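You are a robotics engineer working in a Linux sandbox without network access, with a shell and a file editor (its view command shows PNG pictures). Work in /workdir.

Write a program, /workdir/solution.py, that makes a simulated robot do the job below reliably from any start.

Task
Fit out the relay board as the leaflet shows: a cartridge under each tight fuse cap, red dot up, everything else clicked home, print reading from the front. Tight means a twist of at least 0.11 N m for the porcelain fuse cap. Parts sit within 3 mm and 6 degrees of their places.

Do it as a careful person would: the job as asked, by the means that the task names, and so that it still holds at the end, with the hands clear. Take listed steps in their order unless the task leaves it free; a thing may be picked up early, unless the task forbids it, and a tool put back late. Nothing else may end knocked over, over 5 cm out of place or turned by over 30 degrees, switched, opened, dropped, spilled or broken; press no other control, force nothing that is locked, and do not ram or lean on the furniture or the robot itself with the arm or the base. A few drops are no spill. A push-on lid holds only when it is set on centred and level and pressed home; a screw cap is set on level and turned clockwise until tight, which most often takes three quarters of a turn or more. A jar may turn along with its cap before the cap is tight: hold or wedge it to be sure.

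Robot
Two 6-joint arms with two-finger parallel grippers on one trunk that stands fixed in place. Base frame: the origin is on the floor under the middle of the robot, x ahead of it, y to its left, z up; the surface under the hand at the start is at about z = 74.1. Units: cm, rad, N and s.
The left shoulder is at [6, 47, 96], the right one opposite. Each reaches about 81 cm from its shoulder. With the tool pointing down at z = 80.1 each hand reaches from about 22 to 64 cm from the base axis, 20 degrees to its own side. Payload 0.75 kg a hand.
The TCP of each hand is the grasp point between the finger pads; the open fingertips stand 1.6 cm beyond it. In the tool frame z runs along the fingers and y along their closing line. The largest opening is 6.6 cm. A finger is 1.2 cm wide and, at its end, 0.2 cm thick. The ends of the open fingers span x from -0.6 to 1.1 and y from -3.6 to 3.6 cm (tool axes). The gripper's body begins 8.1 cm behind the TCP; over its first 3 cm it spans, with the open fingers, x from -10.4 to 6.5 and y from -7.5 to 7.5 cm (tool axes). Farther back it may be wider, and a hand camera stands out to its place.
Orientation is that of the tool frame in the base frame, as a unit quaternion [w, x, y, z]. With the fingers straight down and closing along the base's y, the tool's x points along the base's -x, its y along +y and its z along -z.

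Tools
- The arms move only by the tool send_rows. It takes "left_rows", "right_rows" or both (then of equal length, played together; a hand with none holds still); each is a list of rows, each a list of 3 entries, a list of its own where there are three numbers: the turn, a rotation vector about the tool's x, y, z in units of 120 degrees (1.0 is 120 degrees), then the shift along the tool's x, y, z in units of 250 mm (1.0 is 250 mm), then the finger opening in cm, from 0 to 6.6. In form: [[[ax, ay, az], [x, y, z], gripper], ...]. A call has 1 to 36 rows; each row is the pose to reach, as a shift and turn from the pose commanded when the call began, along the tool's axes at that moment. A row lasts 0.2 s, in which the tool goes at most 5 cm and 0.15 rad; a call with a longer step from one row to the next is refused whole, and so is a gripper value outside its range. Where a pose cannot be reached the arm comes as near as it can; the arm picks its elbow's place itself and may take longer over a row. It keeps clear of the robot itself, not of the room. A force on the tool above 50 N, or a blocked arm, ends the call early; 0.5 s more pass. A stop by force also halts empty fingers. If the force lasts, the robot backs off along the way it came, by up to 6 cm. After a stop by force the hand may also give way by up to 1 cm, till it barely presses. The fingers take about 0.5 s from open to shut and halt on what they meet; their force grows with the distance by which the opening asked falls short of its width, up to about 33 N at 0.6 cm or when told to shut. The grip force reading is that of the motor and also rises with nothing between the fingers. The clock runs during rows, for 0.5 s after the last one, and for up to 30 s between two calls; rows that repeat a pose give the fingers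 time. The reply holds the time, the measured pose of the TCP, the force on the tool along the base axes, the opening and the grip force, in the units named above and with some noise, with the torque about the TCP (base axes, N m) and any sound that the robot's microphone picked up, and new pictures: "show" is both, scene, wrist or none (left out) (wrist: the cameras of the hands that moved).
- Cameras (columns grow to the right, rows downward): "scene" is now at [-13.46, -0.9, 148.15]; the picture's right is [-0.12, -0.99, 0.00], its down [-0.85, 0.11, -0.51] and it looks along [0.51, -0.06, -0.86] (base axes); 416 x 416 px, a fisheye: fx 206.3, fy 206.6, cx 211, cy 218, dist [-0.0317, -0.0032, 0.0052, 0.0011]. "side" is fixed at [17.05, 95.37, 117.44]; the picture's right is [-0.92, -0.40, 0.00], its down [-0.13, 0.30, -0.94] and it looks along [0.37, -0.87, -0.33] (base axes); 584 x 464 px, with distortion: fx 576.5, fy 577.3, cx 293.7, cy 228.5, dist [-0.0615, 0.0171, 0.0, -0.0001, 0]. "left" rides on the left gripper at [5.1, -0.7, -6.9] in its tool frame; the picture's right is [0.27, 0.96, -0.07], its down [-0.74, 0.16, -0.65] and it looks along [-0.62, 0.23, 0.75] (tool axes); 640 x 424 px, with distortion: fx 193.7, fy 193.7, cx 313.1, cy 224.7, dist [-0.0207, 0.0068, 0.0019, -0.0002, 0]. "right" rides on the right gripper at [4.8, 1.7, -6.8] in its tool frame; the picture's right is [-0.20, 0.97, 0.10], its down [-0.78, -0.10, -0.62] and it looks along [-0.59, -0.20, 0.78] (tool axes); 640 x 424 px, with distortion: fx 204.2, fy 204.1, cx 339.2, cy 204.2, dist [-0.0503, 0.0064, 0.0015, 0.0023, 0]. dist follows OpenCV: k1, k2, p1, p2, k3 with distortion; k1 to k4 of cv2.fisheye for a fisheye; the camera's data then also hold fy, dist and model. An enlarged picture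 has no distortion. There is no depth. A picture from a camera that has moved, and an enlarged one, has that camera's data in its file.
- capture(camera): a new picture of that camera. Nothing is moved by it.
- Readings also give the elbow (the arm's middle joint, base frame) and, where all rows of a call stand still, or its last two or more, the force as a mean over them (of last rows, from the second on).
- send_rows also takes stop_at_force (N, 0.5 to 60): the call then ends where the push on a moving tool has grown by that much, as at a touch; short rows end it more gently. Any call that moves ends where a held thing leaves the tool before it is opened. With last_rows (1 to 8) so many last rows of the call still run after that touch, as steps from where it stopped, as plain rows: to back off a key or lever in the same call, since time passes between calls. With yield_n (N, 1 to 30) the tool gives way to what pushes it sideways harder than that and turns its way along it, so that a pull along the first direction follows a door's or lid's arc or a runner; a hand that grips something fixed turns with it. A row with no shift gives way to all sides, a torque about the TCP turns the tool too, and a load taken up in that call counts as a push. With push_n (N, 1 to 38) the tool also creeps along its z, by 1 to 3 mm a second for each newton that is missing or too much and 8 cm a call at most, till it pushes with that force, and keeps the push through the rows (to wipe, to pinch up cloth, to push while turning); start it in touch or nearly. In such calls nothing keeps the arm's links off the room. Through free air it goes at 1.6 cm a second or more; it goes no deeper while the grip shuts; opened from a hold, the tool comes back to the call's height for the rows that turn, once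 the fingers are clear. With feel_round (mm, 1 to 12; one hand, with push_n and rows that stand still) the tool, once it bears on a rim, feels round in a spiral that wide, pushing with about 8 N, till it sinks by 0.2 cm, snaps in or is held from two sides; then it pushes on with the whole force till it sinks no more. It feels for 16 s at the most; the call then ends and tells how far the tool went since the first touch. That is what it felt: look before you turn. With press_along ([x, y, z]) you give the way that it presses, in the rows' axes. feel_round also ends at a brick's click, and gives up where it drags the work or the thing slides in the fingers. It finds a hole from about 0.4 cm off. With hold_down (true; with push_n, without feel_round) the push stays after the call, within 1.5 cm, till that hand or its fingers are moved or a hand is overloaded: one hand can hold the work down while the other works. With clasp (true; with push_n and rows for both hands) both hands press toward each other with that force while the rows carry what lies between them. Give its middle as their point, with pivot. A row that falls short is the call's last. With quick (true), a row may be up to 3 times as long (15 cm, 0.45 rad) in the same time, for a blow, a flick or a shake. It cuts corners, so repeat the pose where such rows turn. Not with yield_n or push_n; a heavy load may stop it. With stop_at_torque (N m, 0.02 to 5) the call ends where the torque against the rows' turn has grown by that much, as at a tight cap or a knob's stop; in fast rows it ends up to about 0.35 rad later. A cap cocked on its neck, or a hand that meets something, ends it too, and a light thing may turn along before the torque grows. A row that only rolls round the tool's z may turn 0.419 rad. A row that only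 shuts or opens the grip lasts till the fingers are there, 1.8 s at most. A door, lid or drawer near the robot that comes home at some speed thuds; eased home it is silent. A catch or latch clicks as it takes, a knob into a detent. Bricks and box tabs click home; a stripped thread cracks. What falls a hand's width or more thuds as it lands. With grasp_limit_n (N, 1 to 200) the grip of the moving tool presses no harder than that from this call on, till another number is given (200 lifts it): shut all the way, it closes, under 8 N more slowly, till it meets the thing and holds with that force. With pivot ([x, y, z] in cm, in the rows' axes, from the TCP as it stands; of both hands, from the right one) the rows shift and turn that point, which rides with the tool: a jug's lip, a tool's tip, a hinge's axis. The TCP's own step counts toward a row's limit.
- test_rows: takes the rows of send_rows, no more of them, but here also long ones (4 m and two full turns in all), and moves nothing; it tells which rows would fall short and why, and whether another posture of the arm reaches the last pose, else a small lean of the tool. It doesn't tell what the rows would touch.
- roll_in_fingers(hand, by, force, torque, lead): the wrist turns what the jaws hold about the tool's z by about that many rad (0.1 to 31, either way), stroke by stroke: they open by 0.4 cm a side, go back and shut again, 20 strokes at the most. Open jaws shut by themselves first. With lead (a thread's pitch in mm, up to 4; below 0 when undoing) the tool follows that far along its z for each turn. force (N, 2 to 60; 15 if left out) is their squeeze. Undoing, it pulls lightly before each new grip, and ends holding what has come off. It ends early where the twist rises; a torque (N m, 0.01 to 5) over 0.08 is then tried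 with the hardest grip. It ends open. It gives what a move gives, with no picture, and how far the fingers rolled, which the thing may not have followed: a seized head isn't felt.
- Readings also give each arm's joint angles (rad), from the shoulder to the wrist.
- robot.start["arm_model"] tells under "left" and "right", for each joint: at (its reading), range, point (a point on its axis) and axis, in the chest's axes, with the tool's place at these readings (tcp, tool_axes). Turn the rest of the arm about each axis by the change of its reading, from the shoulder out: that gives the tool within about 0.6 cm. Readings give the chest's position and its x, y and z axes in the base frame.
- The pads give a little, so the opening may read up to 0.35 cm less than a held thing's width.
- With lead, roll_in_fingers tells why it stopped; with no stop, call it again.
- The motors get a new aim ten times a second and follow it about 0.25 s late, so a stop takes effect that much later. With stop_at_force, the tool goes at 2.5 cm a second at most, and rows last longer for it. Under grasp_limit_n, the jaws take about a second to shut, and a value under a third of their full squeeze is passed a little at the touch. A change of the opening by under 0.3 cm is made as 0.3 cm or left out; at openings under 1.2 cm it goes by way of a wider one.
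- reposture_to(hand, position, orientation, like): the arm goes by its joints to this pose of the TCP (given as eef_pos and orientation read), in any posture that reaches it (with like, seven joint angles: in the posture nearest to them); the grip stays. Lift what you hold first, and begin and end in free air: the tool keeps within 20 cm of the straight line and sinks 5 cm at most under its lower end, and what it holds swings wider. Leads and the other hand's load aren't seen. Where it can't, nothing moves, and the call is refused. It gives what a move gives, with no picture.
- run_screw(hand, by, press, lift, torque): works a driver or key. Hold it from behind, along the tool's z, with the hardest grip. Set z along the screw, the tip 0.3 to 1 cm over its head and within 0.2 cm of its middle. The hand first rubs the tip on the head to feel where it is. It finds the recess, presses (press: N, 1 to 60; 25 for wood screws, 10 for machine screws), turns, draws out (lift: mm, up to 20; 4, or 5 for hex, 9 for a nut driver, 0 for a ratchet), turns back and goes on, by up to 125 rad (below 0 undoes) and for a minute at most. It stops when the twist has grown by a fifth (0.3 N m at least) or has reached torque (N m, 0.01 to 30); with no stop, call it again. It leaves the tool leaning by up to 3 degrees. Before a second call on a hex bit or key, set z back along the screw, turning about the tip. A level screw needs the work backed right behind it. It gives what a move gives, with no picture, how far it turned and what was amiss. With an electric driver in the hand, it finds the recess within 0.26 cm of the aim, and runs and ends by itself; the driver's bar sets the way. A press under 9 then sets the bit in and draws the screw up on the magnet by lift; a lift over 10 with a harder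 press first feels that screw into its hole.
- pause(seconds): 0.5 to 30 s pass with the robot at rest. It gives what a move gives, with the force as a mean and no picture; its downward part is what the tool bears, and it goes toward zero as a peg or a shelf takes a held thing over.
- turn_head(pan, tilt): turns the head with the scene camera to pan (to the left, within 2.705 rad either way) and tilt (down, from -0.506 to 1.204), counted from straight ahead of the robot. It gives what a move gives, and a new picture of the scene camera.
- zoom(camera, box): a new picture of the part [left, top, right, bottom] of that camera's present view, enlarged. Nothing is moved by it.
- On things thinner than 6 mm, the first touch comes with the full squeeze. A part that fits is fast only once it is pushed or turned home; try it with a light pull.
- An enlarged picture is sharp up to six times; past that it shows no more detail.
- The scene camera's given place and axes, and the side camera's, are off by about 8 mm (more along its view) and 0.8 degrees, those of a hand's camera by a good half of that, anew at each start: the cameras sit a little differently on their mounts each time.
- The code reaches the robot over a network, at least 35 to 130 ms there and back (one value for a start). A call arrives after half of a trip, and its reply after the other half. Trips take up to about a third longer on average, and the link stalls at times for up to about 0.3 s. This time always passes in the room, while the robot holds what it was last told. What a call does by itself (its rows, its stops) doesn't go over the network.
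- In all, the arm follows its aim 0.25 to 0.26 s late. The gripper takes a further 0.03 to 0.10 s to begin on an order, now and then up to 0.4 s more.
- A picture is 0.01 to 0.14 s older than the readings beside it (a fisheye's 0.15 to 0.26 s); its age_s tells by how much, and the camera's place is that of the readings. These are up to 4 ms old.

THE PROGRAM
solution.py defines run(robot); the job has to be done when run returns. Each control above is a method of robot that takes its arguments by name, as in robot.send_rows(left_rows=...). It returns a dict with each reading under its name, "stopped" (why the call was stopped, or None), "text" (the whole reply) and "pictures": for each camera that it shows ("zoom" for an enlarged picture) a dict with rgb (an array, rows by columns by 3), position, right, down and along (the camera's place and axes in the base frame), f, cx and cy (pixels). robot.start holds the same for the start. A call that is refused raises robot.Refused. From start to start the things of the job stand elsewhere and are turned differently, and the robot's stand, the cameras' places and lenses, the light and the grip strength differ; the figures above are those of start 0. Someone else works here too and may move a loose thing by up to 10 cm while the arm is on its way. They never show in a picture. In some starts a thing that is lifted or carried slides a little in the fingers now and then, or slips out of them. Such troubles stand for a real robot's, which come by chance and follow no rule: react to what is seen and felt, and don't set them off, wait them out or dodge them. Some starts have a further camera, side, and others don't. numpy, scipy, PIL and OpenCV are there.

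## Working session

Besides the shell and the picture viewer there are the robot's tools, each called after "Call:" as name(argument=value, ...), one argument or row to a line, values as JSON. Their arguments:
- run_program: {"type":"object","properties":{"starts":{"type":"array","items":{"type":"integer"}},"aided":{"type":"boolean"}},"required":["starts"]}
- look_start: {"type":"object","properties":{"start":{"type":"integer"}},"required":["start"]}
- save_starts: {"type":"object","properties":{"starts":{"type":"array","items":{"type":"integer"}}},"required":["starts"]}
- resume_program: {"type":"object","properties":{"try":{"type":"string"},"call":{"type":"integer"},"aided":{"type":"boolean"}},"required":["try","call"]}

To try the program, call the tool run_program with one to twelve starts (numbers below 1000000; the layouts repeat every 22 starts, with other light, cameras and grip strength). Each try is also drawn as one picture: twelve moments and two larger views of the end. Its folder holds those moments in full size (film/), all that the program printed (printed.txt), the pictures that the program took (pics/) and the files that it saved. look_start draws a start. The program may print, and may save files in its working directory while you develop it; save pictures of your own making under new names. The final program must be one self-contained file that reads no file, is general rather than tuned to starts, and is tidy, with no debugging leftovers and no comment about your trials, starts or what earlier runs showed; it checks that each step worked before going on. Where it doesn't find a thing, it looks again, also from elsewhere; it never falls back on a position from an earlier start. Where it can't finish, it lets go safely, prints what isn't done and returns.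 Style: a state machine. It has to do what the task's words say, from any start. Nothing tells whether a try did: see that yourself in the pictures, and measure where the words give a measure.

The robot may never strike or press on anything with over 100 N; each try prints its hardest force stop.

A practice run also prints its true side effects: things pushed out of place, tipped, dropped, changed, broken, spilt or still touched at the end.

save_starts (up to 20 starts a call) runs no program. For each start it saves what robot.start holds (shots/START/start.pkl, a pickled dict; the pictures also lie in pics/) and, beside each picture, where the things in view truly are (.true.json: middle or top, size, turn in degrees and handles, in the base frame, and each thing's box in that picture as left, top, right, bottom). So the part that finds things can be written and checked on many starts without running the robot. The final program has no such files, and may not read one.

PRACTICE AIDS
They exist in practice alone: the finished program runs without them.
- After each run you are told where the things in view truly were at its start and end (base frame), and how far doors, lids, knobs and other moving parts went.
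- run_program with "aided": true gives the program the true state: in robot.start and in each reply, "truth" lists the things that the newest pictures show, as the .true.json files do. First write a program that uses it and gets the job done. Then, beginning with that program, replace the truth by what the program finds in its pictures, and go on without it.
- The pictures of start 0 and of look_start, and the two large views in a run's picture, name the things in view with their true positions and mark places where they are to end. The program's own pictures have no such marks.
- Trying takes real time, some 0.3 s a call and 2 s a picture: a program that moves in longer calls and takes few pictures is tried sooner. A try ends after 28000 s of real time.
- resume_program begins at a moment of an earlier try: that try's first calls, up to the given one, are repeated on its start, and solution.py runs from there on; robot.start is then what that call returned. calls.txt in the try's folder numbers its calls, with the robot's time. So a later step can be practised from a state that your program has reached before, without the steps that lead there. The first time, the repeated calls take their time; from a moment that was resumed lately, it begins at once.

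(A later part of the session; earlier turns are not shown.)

View /workdir/tmp/m.png

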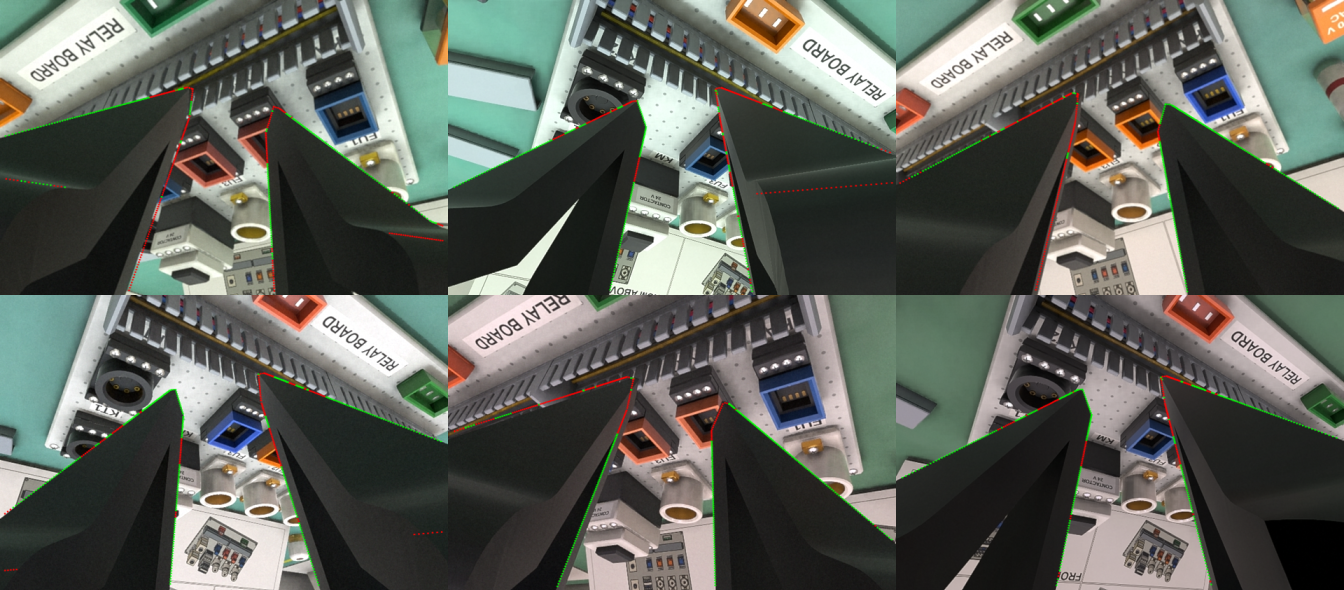

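```bash
cd /workdir && python - <<'EOF'
p='/workdir/src/e_arm.py';s=open(p).read()
s=s.replace("`offsets` and `eye` turn","`offsets`, `lean` and `eye` turn")
s=s.replace("self.offsets, self.trim = np.zeros(6), np.zeros((2, 6))","self.offsets, self.lean, self.trim = np.zeros(6), np.eye(4), np.zeros((2, 6))")
s=s.replace("return self.chain(joints + self.offsets)[0]","return self.lean @ self.chain(joints + self.offsets)[0]")
s=s.replace('''        x, y, z = tool[:3, 3] - HAND * tool[:3, 2] - self.shoulder
''','''        x, y, z = self.wrist(tool)
''').replace("turn(z=-np.arctan2(y, x)) @ tool","turn(z=-np.arctan2(y, x)) @ inv(self.lean) @ tool")
s=s.replace('''        wrist = tool[:3, 3] - HAND * tool[:3, 2] - self.shoulder
''','''        wrist = self.wrist(tool)
''')
s=s.replace('''    def backward(self''','''    def wrist(self, tool):
        """Where the wrist is, from the shoulder."""
        return apply(inv(self.lean) @ tool, (0, 0, -HAND)) - self.shoulder

    def backward(self''')
s=s.replace('''    def within_reach(self, tool):''','''    def within_reach(self, tool, spare=0.02):''').replace("STRETCH - 0.01 - norm","STRETCH - spare - norm")
a=s.index("    def settle(");b=s.index("    def grip(")
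s=s[:a]+'''    def settle(self, goal, tip=(0, 0, 0), tolerance=0.06, tries=7):
        """Works off what is left of the way. Shoulder and elbow stick and slip, so small steps go to the wrist."""
        weights = 1 / np.r_[0.03, 0.03, 0.5, np.full(3, DEG)]
        ease = np.array([0.05, 0, 0, 1, 1, 1]) * DEG
        for _ in range(tries):
            error = self.error(goal, tip)
            if norm(error[:3]) > 0.45 or norm(error[3:]) > 1.6 * DEG:
                self.move(goal)
            elif norm(error[:2]) > tolerance:
                slopes = self.jacobian(apply(goal, tip)) * weights[:, None] * ease
                step = ease * np.linalg.solve(slopes.T @ slopes + np.eye(6), slopes.T @ (error * weights))
                self.follow([self.joints + step], free=False)
            else:
                break

'''+s[b:]
s=s.replace("lesson = np.clip(0.5 * (self.joints - reached), -0.15 * DEG, 0.15 * DEG)","lesson = np.clip(0.15 * (self.joints - reached), -0.05 * DEG, 0.05 * DEG)").replace("0.95 * self.trim + pulled","self.trim + pulled")
open(p,'w').write(s)

p='/workdir/src/f_bench.py';s=open(p).read()
a=s.index("    def sight_board(")
s=s[:a]+'''    def sight_fingers(self, arm):
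        """Measures where a hand camera really sits, by the fingers that it shows."""
        view, (shape, tool) = arm.look(arm.tool[:3, 3], 5), arm.fingers()
        doubt = spread((0.4, 0.4, 0.7), 0.3, arm.eye)
        place, share = max((fit_edges([view], shape, shift(*view.camera[:3, 2] * farther) @ tool, tool, doubt,
                                      reaches=(30, 20, 10, 4)) for farther in (-1, 0, 1)), key=lambda fit: fit[1])
        if share > 0.35:
            self.finger_sightings.append((arm, apply(inv(tool @ arm.eye) @ place, PAD)))
            arm.eye = shift(*(PAD - apply(inv(tool) @ place, PAD))) @ arm.eye
        return share > 0.35

    def sight_board(self, arm):
        """Measures the board with a hand camera, and with it the errors of that arm."""
        view, shape, place, others = arm.look(), self.board_shape, self.board, [arm.fingers()]
        doubt = spread(1.5, 4, inv(place) @ view.camera)
        for half, reach in ((14, 20), (10, 6)):
            place = match_patches(view.reduced(2), shape, place, self.board, doubt, others, half, reach)
        place, share = fit_edges([view], shape, place, self.board, doubt, others, (6, 3))
        if share > 0.45:
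            seen = inv(arm.tool @ arm.eye) @ place
            seen[:3, 3] /= self.scale
            self.board_sightings.append((arm, arm.joints, seen))
            self.calibrate()
        return share > 0.45

    def calibrate(self):
        """Fits the board's pose and size, and each arm's joint offsets, camera mount and lean, to all sightings."""
        arms = list(dict.fromkeys(arm for arm, _, _ in self.board_sightings))
        usual = np.r_[np.array([0.4, 0.4, 0.4, 3, 3, 3]) * DEG, 0.35, 0.35, 0.6, np.full(5, 0.4 * DEG)]
        former = np.r_[self.board[:3, 3], yaw_of(self.board), self.scale]

        def softened(miss):
            return miss / (1 + miss @ miss / 12) ** 0.25

        def misfit(values):
            self.board = pose(values[:3], (0, 0, values[3]))
            misses = [(values[:5] - former) / (2, 2, 0.7, 2 * DEG, 0.03)]
            for arm, errors in zip(arms, values[5:].reshape(len(arms), -1)):
                arm.offsets, arm.eye = errors[:6], arm.told_eye @ from_vector(errors[6:12])
                arm.lean = pose(arm.shoulder, (*errors[12:], 0)) @ pose(-arm.shoulder)
                misses.append(errors / usual)
            for arm, joints, seen in self.board_sightings:
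                expected = inv(arm.forward(joints) @ arm.eye) @ self.board
                expected[:3, 3] /= values[4]
                misses.append(softened(to_vector(seen @ inv(expected)) / np.repeat([0.04, 0.12 * DEG], 3)))
            misses += [softened((apply(arm.eye, seen) - PAD) / 0.03) for arm, seen in self.finger_sightings]
            return np.concatenate(misses)

        start = [np.r_[arm.offsets, to_vector(inv(arm.told_eye) @ arm.eye), to_vector(arm.lean)[3:5]] for arm in arms]
        values = least_squares(misfit, np.concatenate([former, *start]), x_scale="jac", max_nfev=12).x
        misfit(values)
        self.resize(values[4])

    def find_parts(self, views, kind):
        """Searches the mat for the parts of one kind that are not accounted for."""
        def nearest(point):
            return min(views, key=lambda view: np.abs(view.pixels(point) / view.size - 0.5).max())

        def is_free(place):
            core = apply(place, kind.shape.middle + (kind.shape.points - kind.shape.middle) * 0.5)
            return self.obstacles().clearance(core) > 0

        slender = kind.shape.radius > 6
        matches = []
        for x, y in itertools.product(np.arange(27, 80, 14), np.arange(-33, 55, 14)):
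            cell = pose((x, y, self.table))
            if self.off_board(cell[:3, 3]) > -7:
                matches += locate(nearest(cell[:3, 3]), kind.shape, cell, 10, kind.yaws(12 if slender else 45),
                                  self.things(), density=2.5 if slender else 4.5, most=4)
        places = []
        for _, place in sorted(matches, key=lambda match: -match[0]):
            if len(places) < 10 and is_free(place) and all(norm((place - other)[:3, 3]) > 2.5 for other in places):
                places.append(place)
        found = [recognise(nearest(place[:3, 3]), kind, place, 2, self.things()) for place in places]
        for score, place in sorted(found, key=lambda match: -match[0]):
            if score > LIKELY and self.missing(kind) and is_free(place):
                self.parts.append(Part(kind, place))
        return found

    def missing(self, kind):
        return len(kind.seats) - sum(part.kind is kind for part in self.parts)

    def obstacles(self, without=None):
        leaflet = (LEAFLET, self.board @ shift(y=17) @ turn(x=-20 * DEG))
        return Obstacles([(self.board_shape, self.board), leaflet, *self.things(without)], self.table)

    def anchor(self, views):
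        """Corrects the given pose of pictures from one viewpoint by where they show the board."""
        central = min(views, key=lambda view: norm(view.pixels(self.board[:3, 3]) - view.size / 2))
        doubt = spread(1.5, 1.2, inv(self.board) @ central.camera)
        place = match_patches(central.reduced(2), self.board_shape, self.board, self.board, doubt, self.things(), 14, 24)
        place = match_patches(central, self.board_shape, place, self.board, doubt, self.things(), 14, 8)
        place, _ = fit_edges(views, self.board_shape, place, self.board, doubt, self.things(), (4, 2))
        for view in views:
            view.camera = self.board @ inv(place) @ view.camera
'''
s=s.replace("self.kinds, self.parts, self.sightings = kit(), [], []","self.kinds, self.parts, self.board_sightings, self.finger_sightings = kit(), [], [], []")
s=s.replace('''class Bench:''','''LIKELY = 1.1


def recognise(view, kind, place, reach, others):
    """Looks for a standing part near a pose, at any turn: the score (up to 2) and pose of the best match."""
    shape = kind.shape
    density = min(view.focal / norm((place - view.camera)[:3, 3]), 45 / shape.radius)
    _, place = locate(view, shape, place, reach, kind.yaws(min(20, 60 / shape.radius)), others, 0.6 * density)[0]
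    matches = []
    for yaw in kind.yaws(90 if shape.radius < 6 else 180):
        guess = place @ turn(z=yaw)
        fit, share = fit_edges([view.towards(apply(guess, shape.middle), density, shape.radius + 1.5)], shape, guess,
                               guess, spread((0.5, 0.5, 0.01), (0.1, 0.1, 10)), others, (4, 2))
        matches.append((share + locate(view, shape, fit, 0.3, [0], others, density)[0][0], fit))
    return max(matches, key=lambda match: match[0])


class Obstacles:
    """The table and some things' blocks."""

    def __init__(self, things, table):
        solids = np.concatenate([shape.solids for shape, _ in things])
        places = np.array([place @ pose(solid[:3]) for shape, place in things for solid in shape.solids])
        self.table, self.axes, self.middles = table, places[:, :3, :3], places[:, None, :3, 3]
        self.halves, self.radii = solids[:, None, 3:6], solids[:, None, 6]

    def distances(self, points, which=np.s_[:]):
        gaps = np.abs((points - self.middles[which]) @ self.axes[which]) - self.halves[which]
        x, y = gaps[..., 0] + self.radii[which], gaps[..., 1] + self.radii[which]
        return outside(outside(x, y) - self.radii[which], gaps[..., 2])

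    def clearance(self, points, enough=3.0):
        """The least distance from any of the points to anything, up to `enough`."""
        middle = points.mean(0, keepdims=True)
        near = self.distances(middle)[:, 0] < norm(points - middle, axis=1).max() + enough
        return min(self.distances(points, near).min(initial=enough), points[:, 2].min() - self.table)


def outside(a, b):
    """The distance to a corner's region, from the distances to its two sides; below 0 inside it."""
    return np.where((a > 0) & (b > 0), np.sqrt(a * a + b * b), np.maximum(a, b))


class Bench:''')
open(p,'w').write(s)
p='/workdir/src/c_models.py';s=open(p).read()
s=s.replace('''# Sections of a finger''','''def leaflet_shape():
    shape = Shape()
    shape.box(38, 4, -2, 28, WHITE, (0, 2))
    return shape


LEAFLET = leaflet_shape().finish()
PAD = np.array([0.25, 0, 0.7])
# Sections of a finger''')
open(p,'w').write(s)
p='/workdir/src/e_arm.py';s=open(p).read()
s=s.replace("return [(fingers_shape(self.width), self.tool)]","return fingers_shape(self.width), self.tool")
open(p,'w').write(s)
EOF
cat > tmp/s2.py <<'EOF'
import sys;sys.path.insert(0,'dev')
from lib import *
S=module('f');from S import *
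ims=[]
for s in map(int,sys.argv[1:]):
    vs=[v for g in groups(f'005_start{s}',S) for v in g if 'zoom' in v.name][1:]
    tr=truth0(s);zt=tr[0]['foot_top_z'][0];b=Bench();b.board[2,3]=zt+1.2;t=time.time();b.find_board(vs[2]);b.anchor(vs);out=[]
    for k in b.kinds:
        f=sorted(b.find_parts(vs,k),key=lambda m:-m[0]);mine=[p for p in b.parts if p.kind is k];o=''
        for sc,P in f[:len(k.seats)+1]:
            tt=min(tr,key=lambda t:norm(t['centre'][:2]-P[:2,3]));d=norm(tt['centre'][:2]-P[:2,3]);e=wrap(yaw_of(P)-tt['yaw']*DEG)/DEG
            o+=' %.2f'%sc+('*' if any(p.place is P for p in mine) else '')+((AB[tt['name']]+('(%d)'%e if abs(e)>8 and k.sides==1 else '')) if d<3 else '?')
        out.append(o)
    print(s,'%.0fs'%(time.time()-t),' |'.join(out))
    X,Y=np.meshgrid(np.arange(-50,45,.15),np.arange(30,5,-.15));P=apply(b.board,np.stack([X,Y,0*X-1.2],-1));im=np.zeros(P.shape,np.uint8)
    for v in vs: px=v.pixels(P);m=v.inside(px);im[m]=sample(v.rgb,px)[m]
    im[(abs(Y-17)<.08)&(abs(X)<19)]=(255,0,0);ims.append(im)
mont(ims,2)
EOF
python tmp/s2.py 0 1 2 3 5 8 9 10
```

```text
0 38s  1.81*ca 1.76*ca 1.72*ca 0.79T | 1.73*cap 1.67*cap 1.59*cap 0.75O | 1.54*aux 0.91? | 1.69*T 1.62*T 0.70? | 1.60*B 1.55*B 0.94? | 1.67*O 1.65*O 1.20ca(-167) | 1.91*? 1.79*duct 1.65? | 1.69*gT 0.94? | 1.77*oT 1.04?
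1 40s  1.69*ca 1.62*ca 1.35*ca 0.74? | 1.73*cap 1.68*cap 1.68*cap 0.67? | 1.15*aux(-178) 0.84? | 1.78*T 1.78*T 0.85? | 1.59*B 1.53*B 0.94? | 1.76*O 1.69*O 0.99? | 1.89*? 1.60*duct 1.58duct | 1.30*gT(-179) 0.93? | 1.74*oT 0.86?
2 35s  1.73*ca 1.63*ca 1.56*ca 0.89T | 1.77*cap 1.74*cap 1.71*cap 0.83T | 1.45*aux 1.01T(-167) | 1.80*T 1.74*T 1.07T(-89) | 1.69*B 1.57*B 0.90? | 1.72*O 1.67*O 1.08oT(90) | 1.90*? 1.62? 1.58*duct | 1.35*gT(-177) 0.93oT(-177) | 1.74*oT 0.94?
3 37s  1.62*ca 1.58*ca 0.75T 0.74? | 1.76*cap 1.74*cap 1.73*cap 0.68T | 1.57*aux 0.93T(-169) | 1.78*T 1.77*T 0.83? | 1.65*B 1.53*B 0.88? | 1.67*O 1.64*O 1.07? | 1.86*? 1.75*duct 1.53? | 1.29*gT(179) 1.01? | 1.75*oT 0.97?
5 37s  1.82*ca 1.76*ca 1.55*ca 0.82cap | 1.72*cap 1.71*cap 1.70*cap 0.76? | 0.91? 0.90? | 1.75*T 1.73*T 0.87? | 1.64*B 1.53*B 0.91? | 1.58*O 1.57*O 1.07? | 1.93*duct 1.91*? 1.90? | 1.66*gT 0.96? | 1.60*oT 0.83?
8 37s  1.66*? 1.52*? 1.27*ca 0.87? | 1.68*? 1.65*? 1.55*? 0.76? | 1.49*? 0.96? | 1.83*? 1.76*? 0.67? | 1.60*? 1.38*? 0.88? | 1.79*? 1.55*gT(-106) 1.21? | 1.91*? 1.89? 1.80*? | 1.77*? 0.96? | 1.73*? 0.89?
9 37s  1.72*ca 1.50*ca 0.75T 0.75T | 1.72*cap 1.62*cap 1.60*cap 0.75? | 1.59*aux 0.94T(-178) | 1.75*T 1.74*T 0.84? | 1.65*B 1.55*B 0.76? | 1.67*O 1.67*O 1.08? | 1.94*duct 1.91duct 1.83*? | 1.66*gT 0.92? | 1.76*oT 0.78?
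10 38s  1.63*B 1.55*ca 1.55*ca 0.76T | 1.68*? 1.68*? 1.65*? 0.73? | 1.63*aux 0.90T(-179) | 1.77*T 1.66*T 0.82? | 1.60*B 1.56*B 0.83? | 1.80*O 1.62*O 0.96? | 1.92*? 1.68*? 1.62? | 1.40*gT(-177) 0.99? | 1.68*oT 0.84?
```

View /workdir/tmp/m.png

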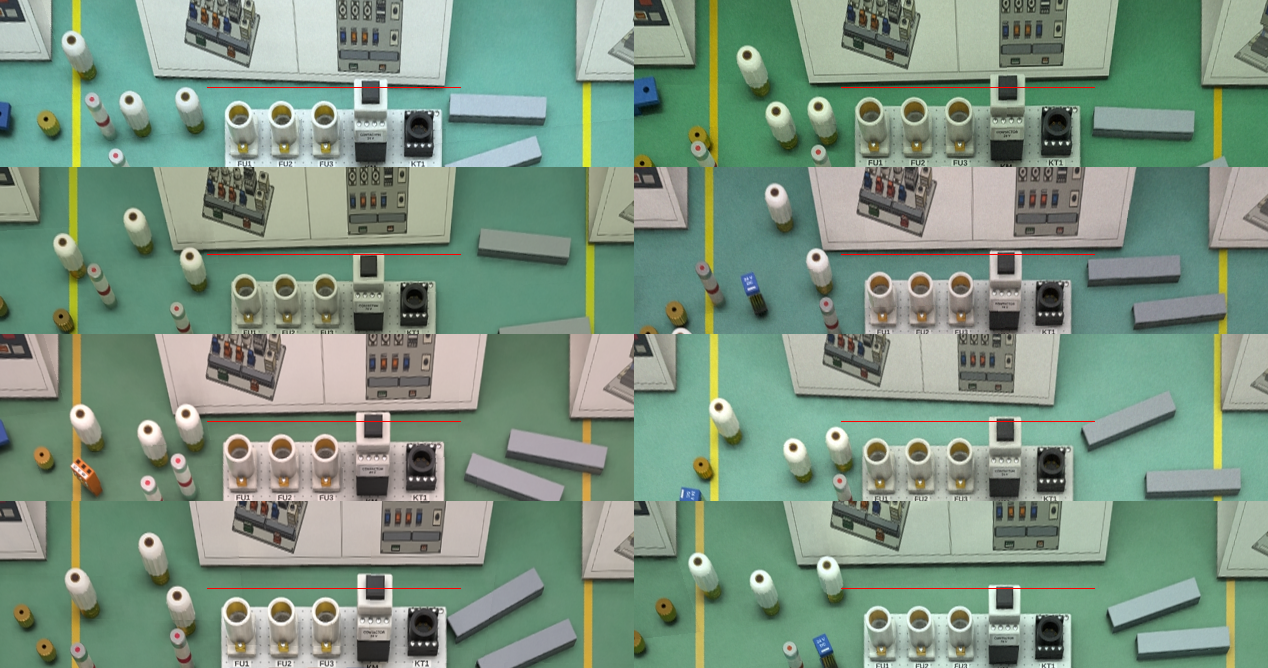

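```bash
cd /workdir && ls -la . src dev tmp | head -120 && wc -l src/*.py
```

```text
.:
total 88
drwxr-xr-x  9 agent agent  4096 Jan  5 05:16 .
drwxr-xr-x 22 root  root   4096 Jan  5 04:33 ..
drwxr-xr-x  2 agent agent  4096 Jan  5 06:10 dev
drwxr-xr-x  2 agent agent  4096 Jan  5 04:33 pics
drwxr-xr-x 25 agent agent  4096 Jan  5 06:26 runs
drwxr-xr-x 24 agent agent  4096 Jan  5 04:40 shots
-rw-r--r--  1 agent agent 46584 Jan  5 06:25 solution.py
drwxr-xr-x  2 agent agent  4096 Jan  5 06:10 src
drwxr-xr-x  3 agent agent  4096 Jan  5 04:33 start0
drwxr-xr-x  2 agent agent  4096 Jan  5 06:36 tmp

dev:
total 32
drwxr-xr-x 2 agent agent 4096 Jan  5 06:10 .
drwxr-xr-x 9 agent agent 4096 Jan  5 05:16 ..
-rw-r--r-- 1 agent agent 2228 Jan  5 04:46 base0.py
-rw-r--r-- 1 agent agent  310 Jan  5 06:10 build.py
-rw-r--r-- 1 agent agent 4449 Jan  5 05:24 bundle.py
-rw-r--r-- 1 agent agent 3954 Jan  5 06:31 lib.py
-rw-r--r-- 1 agent agent 1204 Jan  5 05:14 util.py

src:
total 64
drwxr-xr-x 2 agent agent  4096 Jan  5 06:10 .
drwxr-xr-x 9 agent agent  4096 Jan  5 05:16 ..
-rw-r--r-- 1 agent agent  1881 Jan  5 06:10 a_geometry.py
-rw-r--r-- 1 agent agent  3493 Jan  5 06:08 b_shapes.py
-rw-r--r-- 1 agent agent  8000 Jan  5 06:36 c_models.py
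-rw-r--r-- 1 agent agent 16060 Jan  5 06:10 d_vision.py
-rw-r--r-- 1 agent agent 10750 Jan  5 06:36 e_arm.py
-rw-r--r-- 1 agent agent 11636 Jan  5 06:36 f_bench.py

tmp:
total 52392
drwxr-xr-x 2 agent agent     4096 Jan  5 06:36 .
drwxr-xr-x 9 agent agent     4096 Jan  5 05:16 ..
-rw-r--r-- 1 agent agent    51343 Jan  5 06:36 _S.py
-rw-r--r-- 1 agent agent      264 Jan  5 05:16 a.py
-rw-r--r-- 1 agent agent     8722 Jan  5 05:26 all0.pkl
-rw-r--r-- 1 agent agent     8722 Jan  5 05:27 all1.pkl
-rw-r--r-- 1 agent agent      973 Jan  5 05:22 b1.py
-rw-r--r-- 1 agent agent      514 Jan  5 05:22 b2.py
-rw-r--r-- 1 agent agent      450 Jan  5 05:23 b3.py
-rw-r--r-- 1 agent agent     1405 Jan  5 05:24 b4.py
-rw-r--r-- 1 agent agent     1882 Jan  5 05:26 b5.py
-rw-r--r-- 1 agent agent      503 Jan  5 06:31 b6.py
-rw-r--r-- 1 agent agent      679 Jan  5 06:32 b7.py
-rw-r--r-- 1 agent agent     4830 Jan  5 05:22 bposes.pkl
-rw-r--r-- 1 agent agent     4558 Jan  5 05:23 bposes2.pkl
-rw-r--r-- 1 agent agent     4558 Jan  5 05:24 bposes3.pkl
-rw-r--r-- 1 agent agent     1256 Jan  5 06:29 c1.py
-rw-r--r-- 1 agent agent     1290 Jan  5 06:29 c2.py
-rw-r--r-- 1 agent agent     1000 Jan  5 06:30 c3.py
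-rw-r--r-- 1 agent agent      348 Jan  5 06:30 c4.py
-rw-r--r-- 1 agent agent      487 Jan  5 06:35 c5.py
-rw-r--r-- 1 agent agent     7175 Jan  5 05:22 c_models0.py
-rw-r--r-- 1 agent agent     7840 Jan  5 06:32 c_models1.py
-rw-r--r-- 1 agent agent     1325 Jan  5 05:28 f1.py
-rw-r--r-- 1 agent agent     2194 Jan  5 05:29 f2.py
-rw-r--r-- 1 agent agent 51981571 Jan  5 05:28 fing.pkl
-rw-r--r-- 1 agent agent     1770 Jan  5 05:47 k1.py
-rw-r--r-- 1 agent agent     2105 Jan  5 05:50 k2.py
-rw-r--r-- 1 agent agent     2109 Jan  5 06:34 k2b.py
-rw-r--r-- 1 agent agent     1248 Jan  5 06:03 k3.py
-rw-r--r-- 1 agent agent     1726 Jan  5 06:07 k4.py
-rw-r--r-- 1 agent agent      250 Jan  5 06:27 k5.py
-rw-r--r-- 1 agent agent  1406306 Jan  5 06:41 m.png
-rw-r--r-- 1 agent agent      599 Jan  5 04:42 mont.py
-rw-r--r-- 1 agent agent     2895 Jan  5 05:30 o1
-rw-r--r-- 1 agent agent     2881 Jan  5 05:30 o2
-rw-r--r-- 1 agent agent     1084 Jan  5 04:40 ov.py
-rw-r--r-- 1 agent agent     2877 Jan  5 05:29 s1.py
-rw-r--r-- 1 agent agent     1144 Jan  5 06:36 s2.py
-rw-r--r-- 1 agent agent     6496 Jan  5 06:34 sight.pkl
-rw-r--r-- 1 agent agent     2602 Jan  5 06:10 x1.py
-rw-r--r-- 1 agent agent     1842 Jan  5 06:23 x2.py
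-rw-r--r-- 1 agent agent     1173 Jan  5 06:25 x3.py
   73 src/a_geometry.py
   70 src/b_shapes.py
  166 src/c_models.py
  294 src/d_vision.py
  216 src/e_arm.py
  235 src/f_bench.py
 1054 total
```

```bash
cd /workdir && cat src/a_geometry.py src/b_shapes.py src/c_models.py
```

```text
import dataclasses
import functools
import itertools

import cv2
import numpy as np
from scipy.optimize import least_squares
from scipy.spatial.transform import Rotation

cv2.setNumThreads(1)


# --------------------------------------------------------------------------- geometry
# Poses are 4 x 4 matrices, lengths are in cm and angles in rad.

DEG = np.pi / 180
inv = np.linalg.inv
norm = np.linalg.norm


def pose(shift=(0, 0, 0), turn=(0, 0, 0)):
    """The pose with this origin and rotation vector."""
    result = np.eye(4)
    result[:3, :3] = cv2.Rodrigues(np.array(turn, float))[0]
    result[:3, 3] = shift
    return result


def shift(x=0.0, y=0.0, z=0.0):
    return pose((x, y, z))


def turn(x=0.0, y=0.0, z=0.0):
    return pose(turn=(x, y, z))


def to_vector(matrix):
    """A pose as six numbers: origin, then rotation vector."""
    return np.r_[matrix[:3, 3], Rotation.from_matrix(matrix[:3, :3]).as_rotvec()]


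def from_vector(vector):
    return pose(vector[:3], vector[3:])


def apply(matrix, points):
    return np.asarray(points, float) @ matrix[:3, :3].T + matrix[:3, 3]


def unit(vectors):
    return vectors / np.maximum(norm(vectors, axis=-1, keepdims=True), 1e-9)


def wrap(angle):
    return (angle + np.pi) % (2 * np.pi) - np.pi


def yaw_of(matrix):
    return np.arctan2(matrix[1, 0] - matrix[0, 1], matrix[0, 0] + matrix[1, 1])


def lean_of(matrix):
    return np.arccos(np.clip(matrix[2, 2], -1, 1))


def spread(shifts, turns, about=np.eye(4)):
    """Covariance of a pose that is uncertain by these cm and degrees along the axes of `about`."""
    axes, origin = about[:3, :3], about[:3, 3]
    carry = np.zeros((6, 6))
    carry[:3, :3] = carry[3:, 3:] = axes
    carry[:3, 3:] = np.cross(origin, axes.T).T
    sigma = np.r_[np.broadcast_to(shifts, 3), np.broadcast_to(turns, 3) * DEG]
    return carry @ np.diag(sigma ** 2) @ carry.T


# --------------------------------------------------------------------------- shapes

def rect(width, depth, z):
    return np.array([[-1, -1, 0], [1, -1, 0], [1, 1, 0], [-1, 1, 0]]) * [width / 2, depth / 2, 0] + [0, 0, z]


def disc(radius, z, corners=24):
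    angle = np.arange(corners) * 2 * np.pi / corners
    radius = radius / (1 - (np.pi / corners) ** 2 / 3)
    return np.c_[radius * np.cos(angle), radius * np.sin(angle), np.full(corners, z)]


class Shape:
    """A thing's looks: flat coloured faces and the edges between them. Its `solids` are what is in the way."""

    def __init__(self):
        self.points, self.faces, self.colours, self.solids = [], [], [], []

    def loft(self, rings, colours, at=(0, 0)):
        """Skins a stack of rings and closes the last one; `at` is an x, y offset or a pose."""
        place = at if np.ndim(at) == 2 else shift(*at)
        colours = np.broadcast_to(colours, (len(rings), 3))
        first, count = len(self.points), len(rings[0])
        self.points += list(apply(place, np.concatenate(rings)))
        for level, colour in enumerate(colours[:-1]):
            low = first + level * count
            for i in range(count):
                j = (i + 1) % count
                self.faces.append([low + i, low + j, low + count + j, low + count + i])
                self.colours.append(colour)
        self.faces.append(list(range(len(self.points) - count, len(self.points))))
        self.colours.append(colours[-1])
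        low, high = np.min(self.points[first:], 0), np.max(self.points[first:], 0)
        if (high - low > (1.2, 1.2, 0.3)).all():
            self.solid(low, high, count > 4)

    def solid(self, low, high, is_round=False):
        """Adds a block: its middle, its half sizes and the radius of its upright edges."""
        half = np.subtract(high, low) / 2
        self.solids.append(np.r_[low + half, half, half[0] * is_round])

    def box(self, width, depth, low, high, colour, at=(0, 0), bevel=0.0):
        rings = [rect(width, depth, low), rect(width, depth, high - bevel)]
        if bevel:
            rings.append(rect(width - 2 * bevel, depth - 2 * bevel, high))
        self.loft(rings, colour, at)

    def finish(self, scale=1.0):
        self.points, self.solids = np.array(self.points) * scale, np.array(self.solids) * scale
        self.low, self.high = self.points.min(0), self.points.max(0)
        self.middle = np.array([0, 0, (self.low[2] + self.high[2]) / 2])
        self.radius = norm(self.points - self.middle, axis=1).max()
        self.colours = np.array(self.colours, np.float32)
        self.anchors = np.array([face[0] for face in self.faces])
        a, b, c = (self.points[[face[k * len(face) // 3] for face in self.faces]] for k in range(3))
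        self.normals = unit(np.cross(b - a, c - a))
        sides = {}
        for index, face in enumerate(self.faces):
            for edge in zip(face, face[1:] + face[:1]):
                sides.setdefault(tuple(sorted(edge)), []).append(index)
        self.edges = np.array(list(sides))
        self.sides = np.array([(pair[0], pair[-1]) for pair in sides.values()])
        left, right = self.sides.T
        self.marked = ((left == right) | ((self.normals[left] * self.normals[right]).sum(1) < 0.85)
                       | (self.colours[left] != self.colours[right]).any(1))
        self.corners = np.concatenate(self.faces)
        self.starts = np.cumsum([0] + [len(face) for face in self.faces[:-1]])
        return self


# --------------------------------------------------------------------------- the kit, at its nominal size
# Every thing has x to the right, y away from the reader and z up.

MAT = (105, 175, 150)
WHITE, PORCELAIN, PLATE, CREAM = (240, 240, 235), (235, 235, 222), (200, 205, 202), (225, 222, 195)
BLACK, SLATE, GREY, STEEL = (58, 60, 60), (88, 92, 98), (165, 175, 188), (200, 205, 205)
BLUE, NAVY, RED, BRASS = (62, 92, 190), (55, 100, 165), (200, 65, 75), (200, 170, 50)
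ORANGE, RUST, GREEN, AMBER = (235, 140, 55), (215, 115, 75), (55, 140, 80), (150, 190, 90)

PLATE_HEIGHT = _(1.2)
PLATE_SIZE = (32.0, 25.0)
FUSE_SEATS = [(-13.0 + 6.0 * i, 8.0) for i in range(3)]
RELAY_SEATS = [(-13.0 + 5.4 * i, -0.5) for i in range(4)]
TIMER_SEATS = [(12.5, 8.0), (12.5, -0.5)]
CONTACTOR_SEAT = (5.5, 8.0)
TERMINAL_SEATS = [(-8.0, -10.6), (7.0, -10.6)]
DUCT_Y, DUCT_LENGTH = -6.6, 15.0


def add_screws(shape, at, pitch, y, z, radius, colour=STEEL):
    for i, side in itertools.product(range(4), (-1, 1)):
        shape.loft([disc(radius, z, 8)], colour, (at[0] + (i - 1.5) * pitch, at[1] + side * y))


def add_collar(shape, at, width, depth, low, high, rim, wall, floor, colour):
    """A socket's rectangular collar with its lead-in."""
    inner = width - 2 * wall, depth - 2 * wall
    shape.loft([rect(width, depth, low), rect(width, depth, high), rect(width - 2 * rim, depth - 2 * rim, high),
                rect(*inner, high - 0.4), rect(*inner, low + 0.05)], [colour] * 4 + [floor], at)


def board_shape():
    shape = Shape()
    shape.box(*PLATE_SIZE, _(-1.05), _(-0.19), PLATE)
    for x, y in FUSE_SEATS:
        neck, bore, top = _(1.911), _(1.389), _(3.62)
        shape.box(_(4.17), _(6.0), 0, _(0.78), (215, 215, 200), (x, y))
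        shape.loft([disc(neck, 0.6), disc(neck, top - 0.12), disc(neck - 0.12, top), disc(bore, _(3.445)),
                    disc(bore, _(2.255)), disc(bore - 0.2, 1.0)],
                   [WHITE, WHITE, WHITE, BRASS, PLATE, (130, 130, 120)], (x, y))
        for side in (-1, 1):
            shape.box(_(1.313), _(0.786), _(0.83), _(1.397), BRASS, (x, y + side * _(2.401)))
    shape.box(_(4.408), _(6.871), 0, 3.1, BLACK, CONTACTOR_SEAT)
    shape.box(_(4.516), _(7.012), _(3.136), _(4.998), PORCELAIN, CONTACTOR_SEAT, 0.15)
    add_screws(shape, CONTACTOR_SEAT, _(1.065), _(2.795), _(5.036), _(0.372), (170, 170, 165))
    shape.box(4.4, 4.0, 4.9, 6.2, PORCELAIN, CONTACTOR_SEAT, 0.15)
    shape.loft([rect(_(2.378), _(2.6), _(6.198)), rect(_(2.388), _(2.597), _(6.687)), rect(_(2.057), _(2.23), _(6.872))],
               (75, 78, 80), CONTACTOR_SEAT)
    for (x, y), colour in zip(RELAY_SEATS, (NAVY, RUST, RUST, NAVY)):
        deck = _(1.573)
        shape.box(_(2.809), _(5.627), 0, deck, BLACK, (x, y))
        add_screws(shape, (x, y), _(0.716), _(2.475), _(1.571), _(0.159), (170, 170, 170))
        add_collar(shape, (x, y), _(2.904), _(3.509), deck, _(2.505), _(0.16), _(0.367), BLACK, colour)
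    for x, y in TIMER_SEATS:
        deck, strip, ring, bore, top = _(0.763), _(1.512), _(1.897), _(1.41), _(2.091)
        shape.box(_(4.167), _(5.295), 0, deck, BLACK, (x, y))
        for side in (-1, 1):
            shape.box(_(4.162), _(0.632), deck, strip, BLACK, (x, y + side * _(2.325)))
        add_screws(shape, (x, y), _(0.996), _(2.418), _(1.525), _(0.242), (170, 170, 170))
        shape.loft([disc(ring, deck), disc(ring, top), disc(bore, top), disc(bore - 0.15, deck + 0.02)],
                   [BLACK, (78, 80, 80), BLACK, (40, 40, 40)], (x, y))
    for i in (-1, 0, 1):
        width, depth = _(0.578), _(2.6)
        shape.loft([rect(width, depth, 0), rect(width, depth, _(3.033)), rect(_(0.211), depth, _(3.396))], GREY,
                   (i * DUCT_LENGTH, DUCT_Y))
    shape.solid((-DUCT_LENGTH - 0.3, DUCT_Y - 1.25, 0), (DUCT_LENGTH + 0.3, DUCT_Y + 1.25, 3.0))
    shape.box(2 * DUCT_LENGTH, 2.1, 0, 0.3, (70, 70, 80), (0, DUCT_Y))
    for side in (-1, 1):
        y, wall, sill = DUCT_Y + side * _(1.1), _(0.27), _(0.85)
        shape.box(2 * DUCT_LENGTH, wall, 0, sill, GREY, (0, y))
        for x in np.arange(0.5 - DUCT_LENGTH, DUCT_LENGTH):
            shape.box(_(0.7), wall, sill, _(2.76), GREY, (x, y))
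    for seat, width, colour in zip(TERMINAL_SEATS, (_(4.534), _(3.502)), (GREEN, ORANGE)):
        add_collar(shape, seat, width, _(1.994), 0, _(1.385), _(0.15), _(0.349), np.multiply(colour, 0.7), colour)
    return shape


def cartridge_shape():
    shape = Shape()
    radius, top = _(1.053), _(5.008)
    shape.loft([disc(radius, z) for z in (_(-0.041), _(0.787), _(2.215), _(2.809), _(4.302), top - 0.1)]
               + [disc(radius - _(0.092), top), disc(_(0.366), top)],
               [(190, 235, 205), (285, 285, 270), (225, 70, 85), (285, 285, 270), (190, 235, 205), STEEL, WHITE, RED])
    return shape


def cap_shape():
    shape = Shape()
    thread, body, skirt, top = _(1.335), _(1.68), _(1.54), _(4.134)
    shape.loft([disc(thread, _(0.066)), disc(thread, skirt), disc(body, skirt), disc(body, _(3.421)),
                disc(_(1.567), top - 0.25), disc(1.2, top), disc(_(0.654), top), disc(_(0.471), top)],
               [BRASS, WHITE, WHITE, WHITE, WHITE, WHITE, BRASS, (85, 70, 60)])
    return shape


def relay_shape(colour):
    shape = Shape()
    width, depth, base, lid, top = _(2.091), _(2.69), _(1.074), _(3.565), _(4.096)
    shape.box(_(2.076), _(2.674), _(0.671), base, BLACK)
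    shape.box(width, depth, lid, top, colour, bevel=0.06)
    shape.loft([rect(width, depth, base), rect(width, depth, lid)], AMBER)
    shape.loft([rect(_(1.211), _(0.25), top + 0.01)], WHITE, (0, _(-0.987)))
    return shape


def timer_shape():
    shape = Shape()
    depth, base, top, dial = _(4.958), _(1.902), _(6.108), _(1.14)
    shape.box(_(3.963), _(4.963), _(1.213), base, BLACK)
    shape.box(_(3.961), depth, base, top, CREAM, bevel=0.08)
    shape.loft([disc(dial, top), disc(dial, _(6.688))], SLATE, (0, _(0.2)))
    shape.loft([disc(_(0.186), top + 0.01, 8)], RED, (_(-1.436), _(2.054)))
    return shape


def contact_block_shape():
    shape = Shape()
    deck, top = _(2.432), _(3.608)
    shape.box(_(4.369), _(4.498), _(0.125), deck, SLATE, bevel=0.08)
    shape.box(_(4.382), _(1.926), deck, top, SLATE, bevel=0.08)
    add_screws(shape, (0, 0), _(1.09), _(1.81), deck + _(-0.014), _(0.235))
    shape.loft([rect(_(4.004), _(0.906), top + 0.01)], WHITE, (0, _(-0.431)))
    shape.loft([rect(_(0.781), _(0.487), top + _(0.061))], (100, 135, 220), (0, _(0.573)))
    return shape


def terminal_shape(poles, colour):
    shape = Shape()
    length, waist, top = poles * _(1.005), _(1.066), _(3.001)
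    shape.box(length - _(0.189), _(1.304), _(0.095), waist, colour)
    shape.box(length + _(0.023), _(1.775), waist, top, colour, bevel=0.06)
    shape.loft([rect(length - _(0.255), _(0.614), top + 0.01)], WHITE, (0, _(-0.508)))
    for i in range(poles):
        x = (i - (poles - 1) / 2) * _(1.015)
        shape.loft([rect(_(0.557), _(0.558), top + 0.01)], BLACK, (x, _(0.34)))
        shape.loft([disc(_(0.317), 0, 8)], STEEL, pose((x, _(-0.994), _(2.107)), (np.pi / 2, 0, 0)))
    return shape


def cover_shape():
    shape = Shape()
    shape.box(_(14.166), _(3.085), _(-0.016), _(1.131), GREY)
    return shape


def leaflet_shape():
    shape = Shape()
    shape.box(38, 4, -2, 28, WHITE, (0, 2))
    return shape


LEAFLET = leaflet_shape().finish()
PAD = np.array([0.25, 0, 0.7])
# Sections of a finger in the tool's axes, the gripper being shut: z, least and greatest x, least and greatest y.
FINGER = [(-8.1, -2.0, 1.9, 0.9, 2.7), (-5.9, -2.5, 2.3, 0.78, 2.7), (-4.9, -2.5, 2.7, 0.65, 2.6),
          (-3.64, -2.036, 1.862, 0.515, 2.51), (1.6, -0.168, 0.833, 0.0, 0.169)]


def fingers_shape(opening):
    shape = Shape()
    for side in (-1, 1):
        shape.loft([rect(front - back, outer - inner, z) + [(back + front) / 2, side * (opening + inner + outer) / 2, 0]
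                    for z, back, front, inner, outer in FINGER], (50, 52, 50))
    return shape.finish()
```

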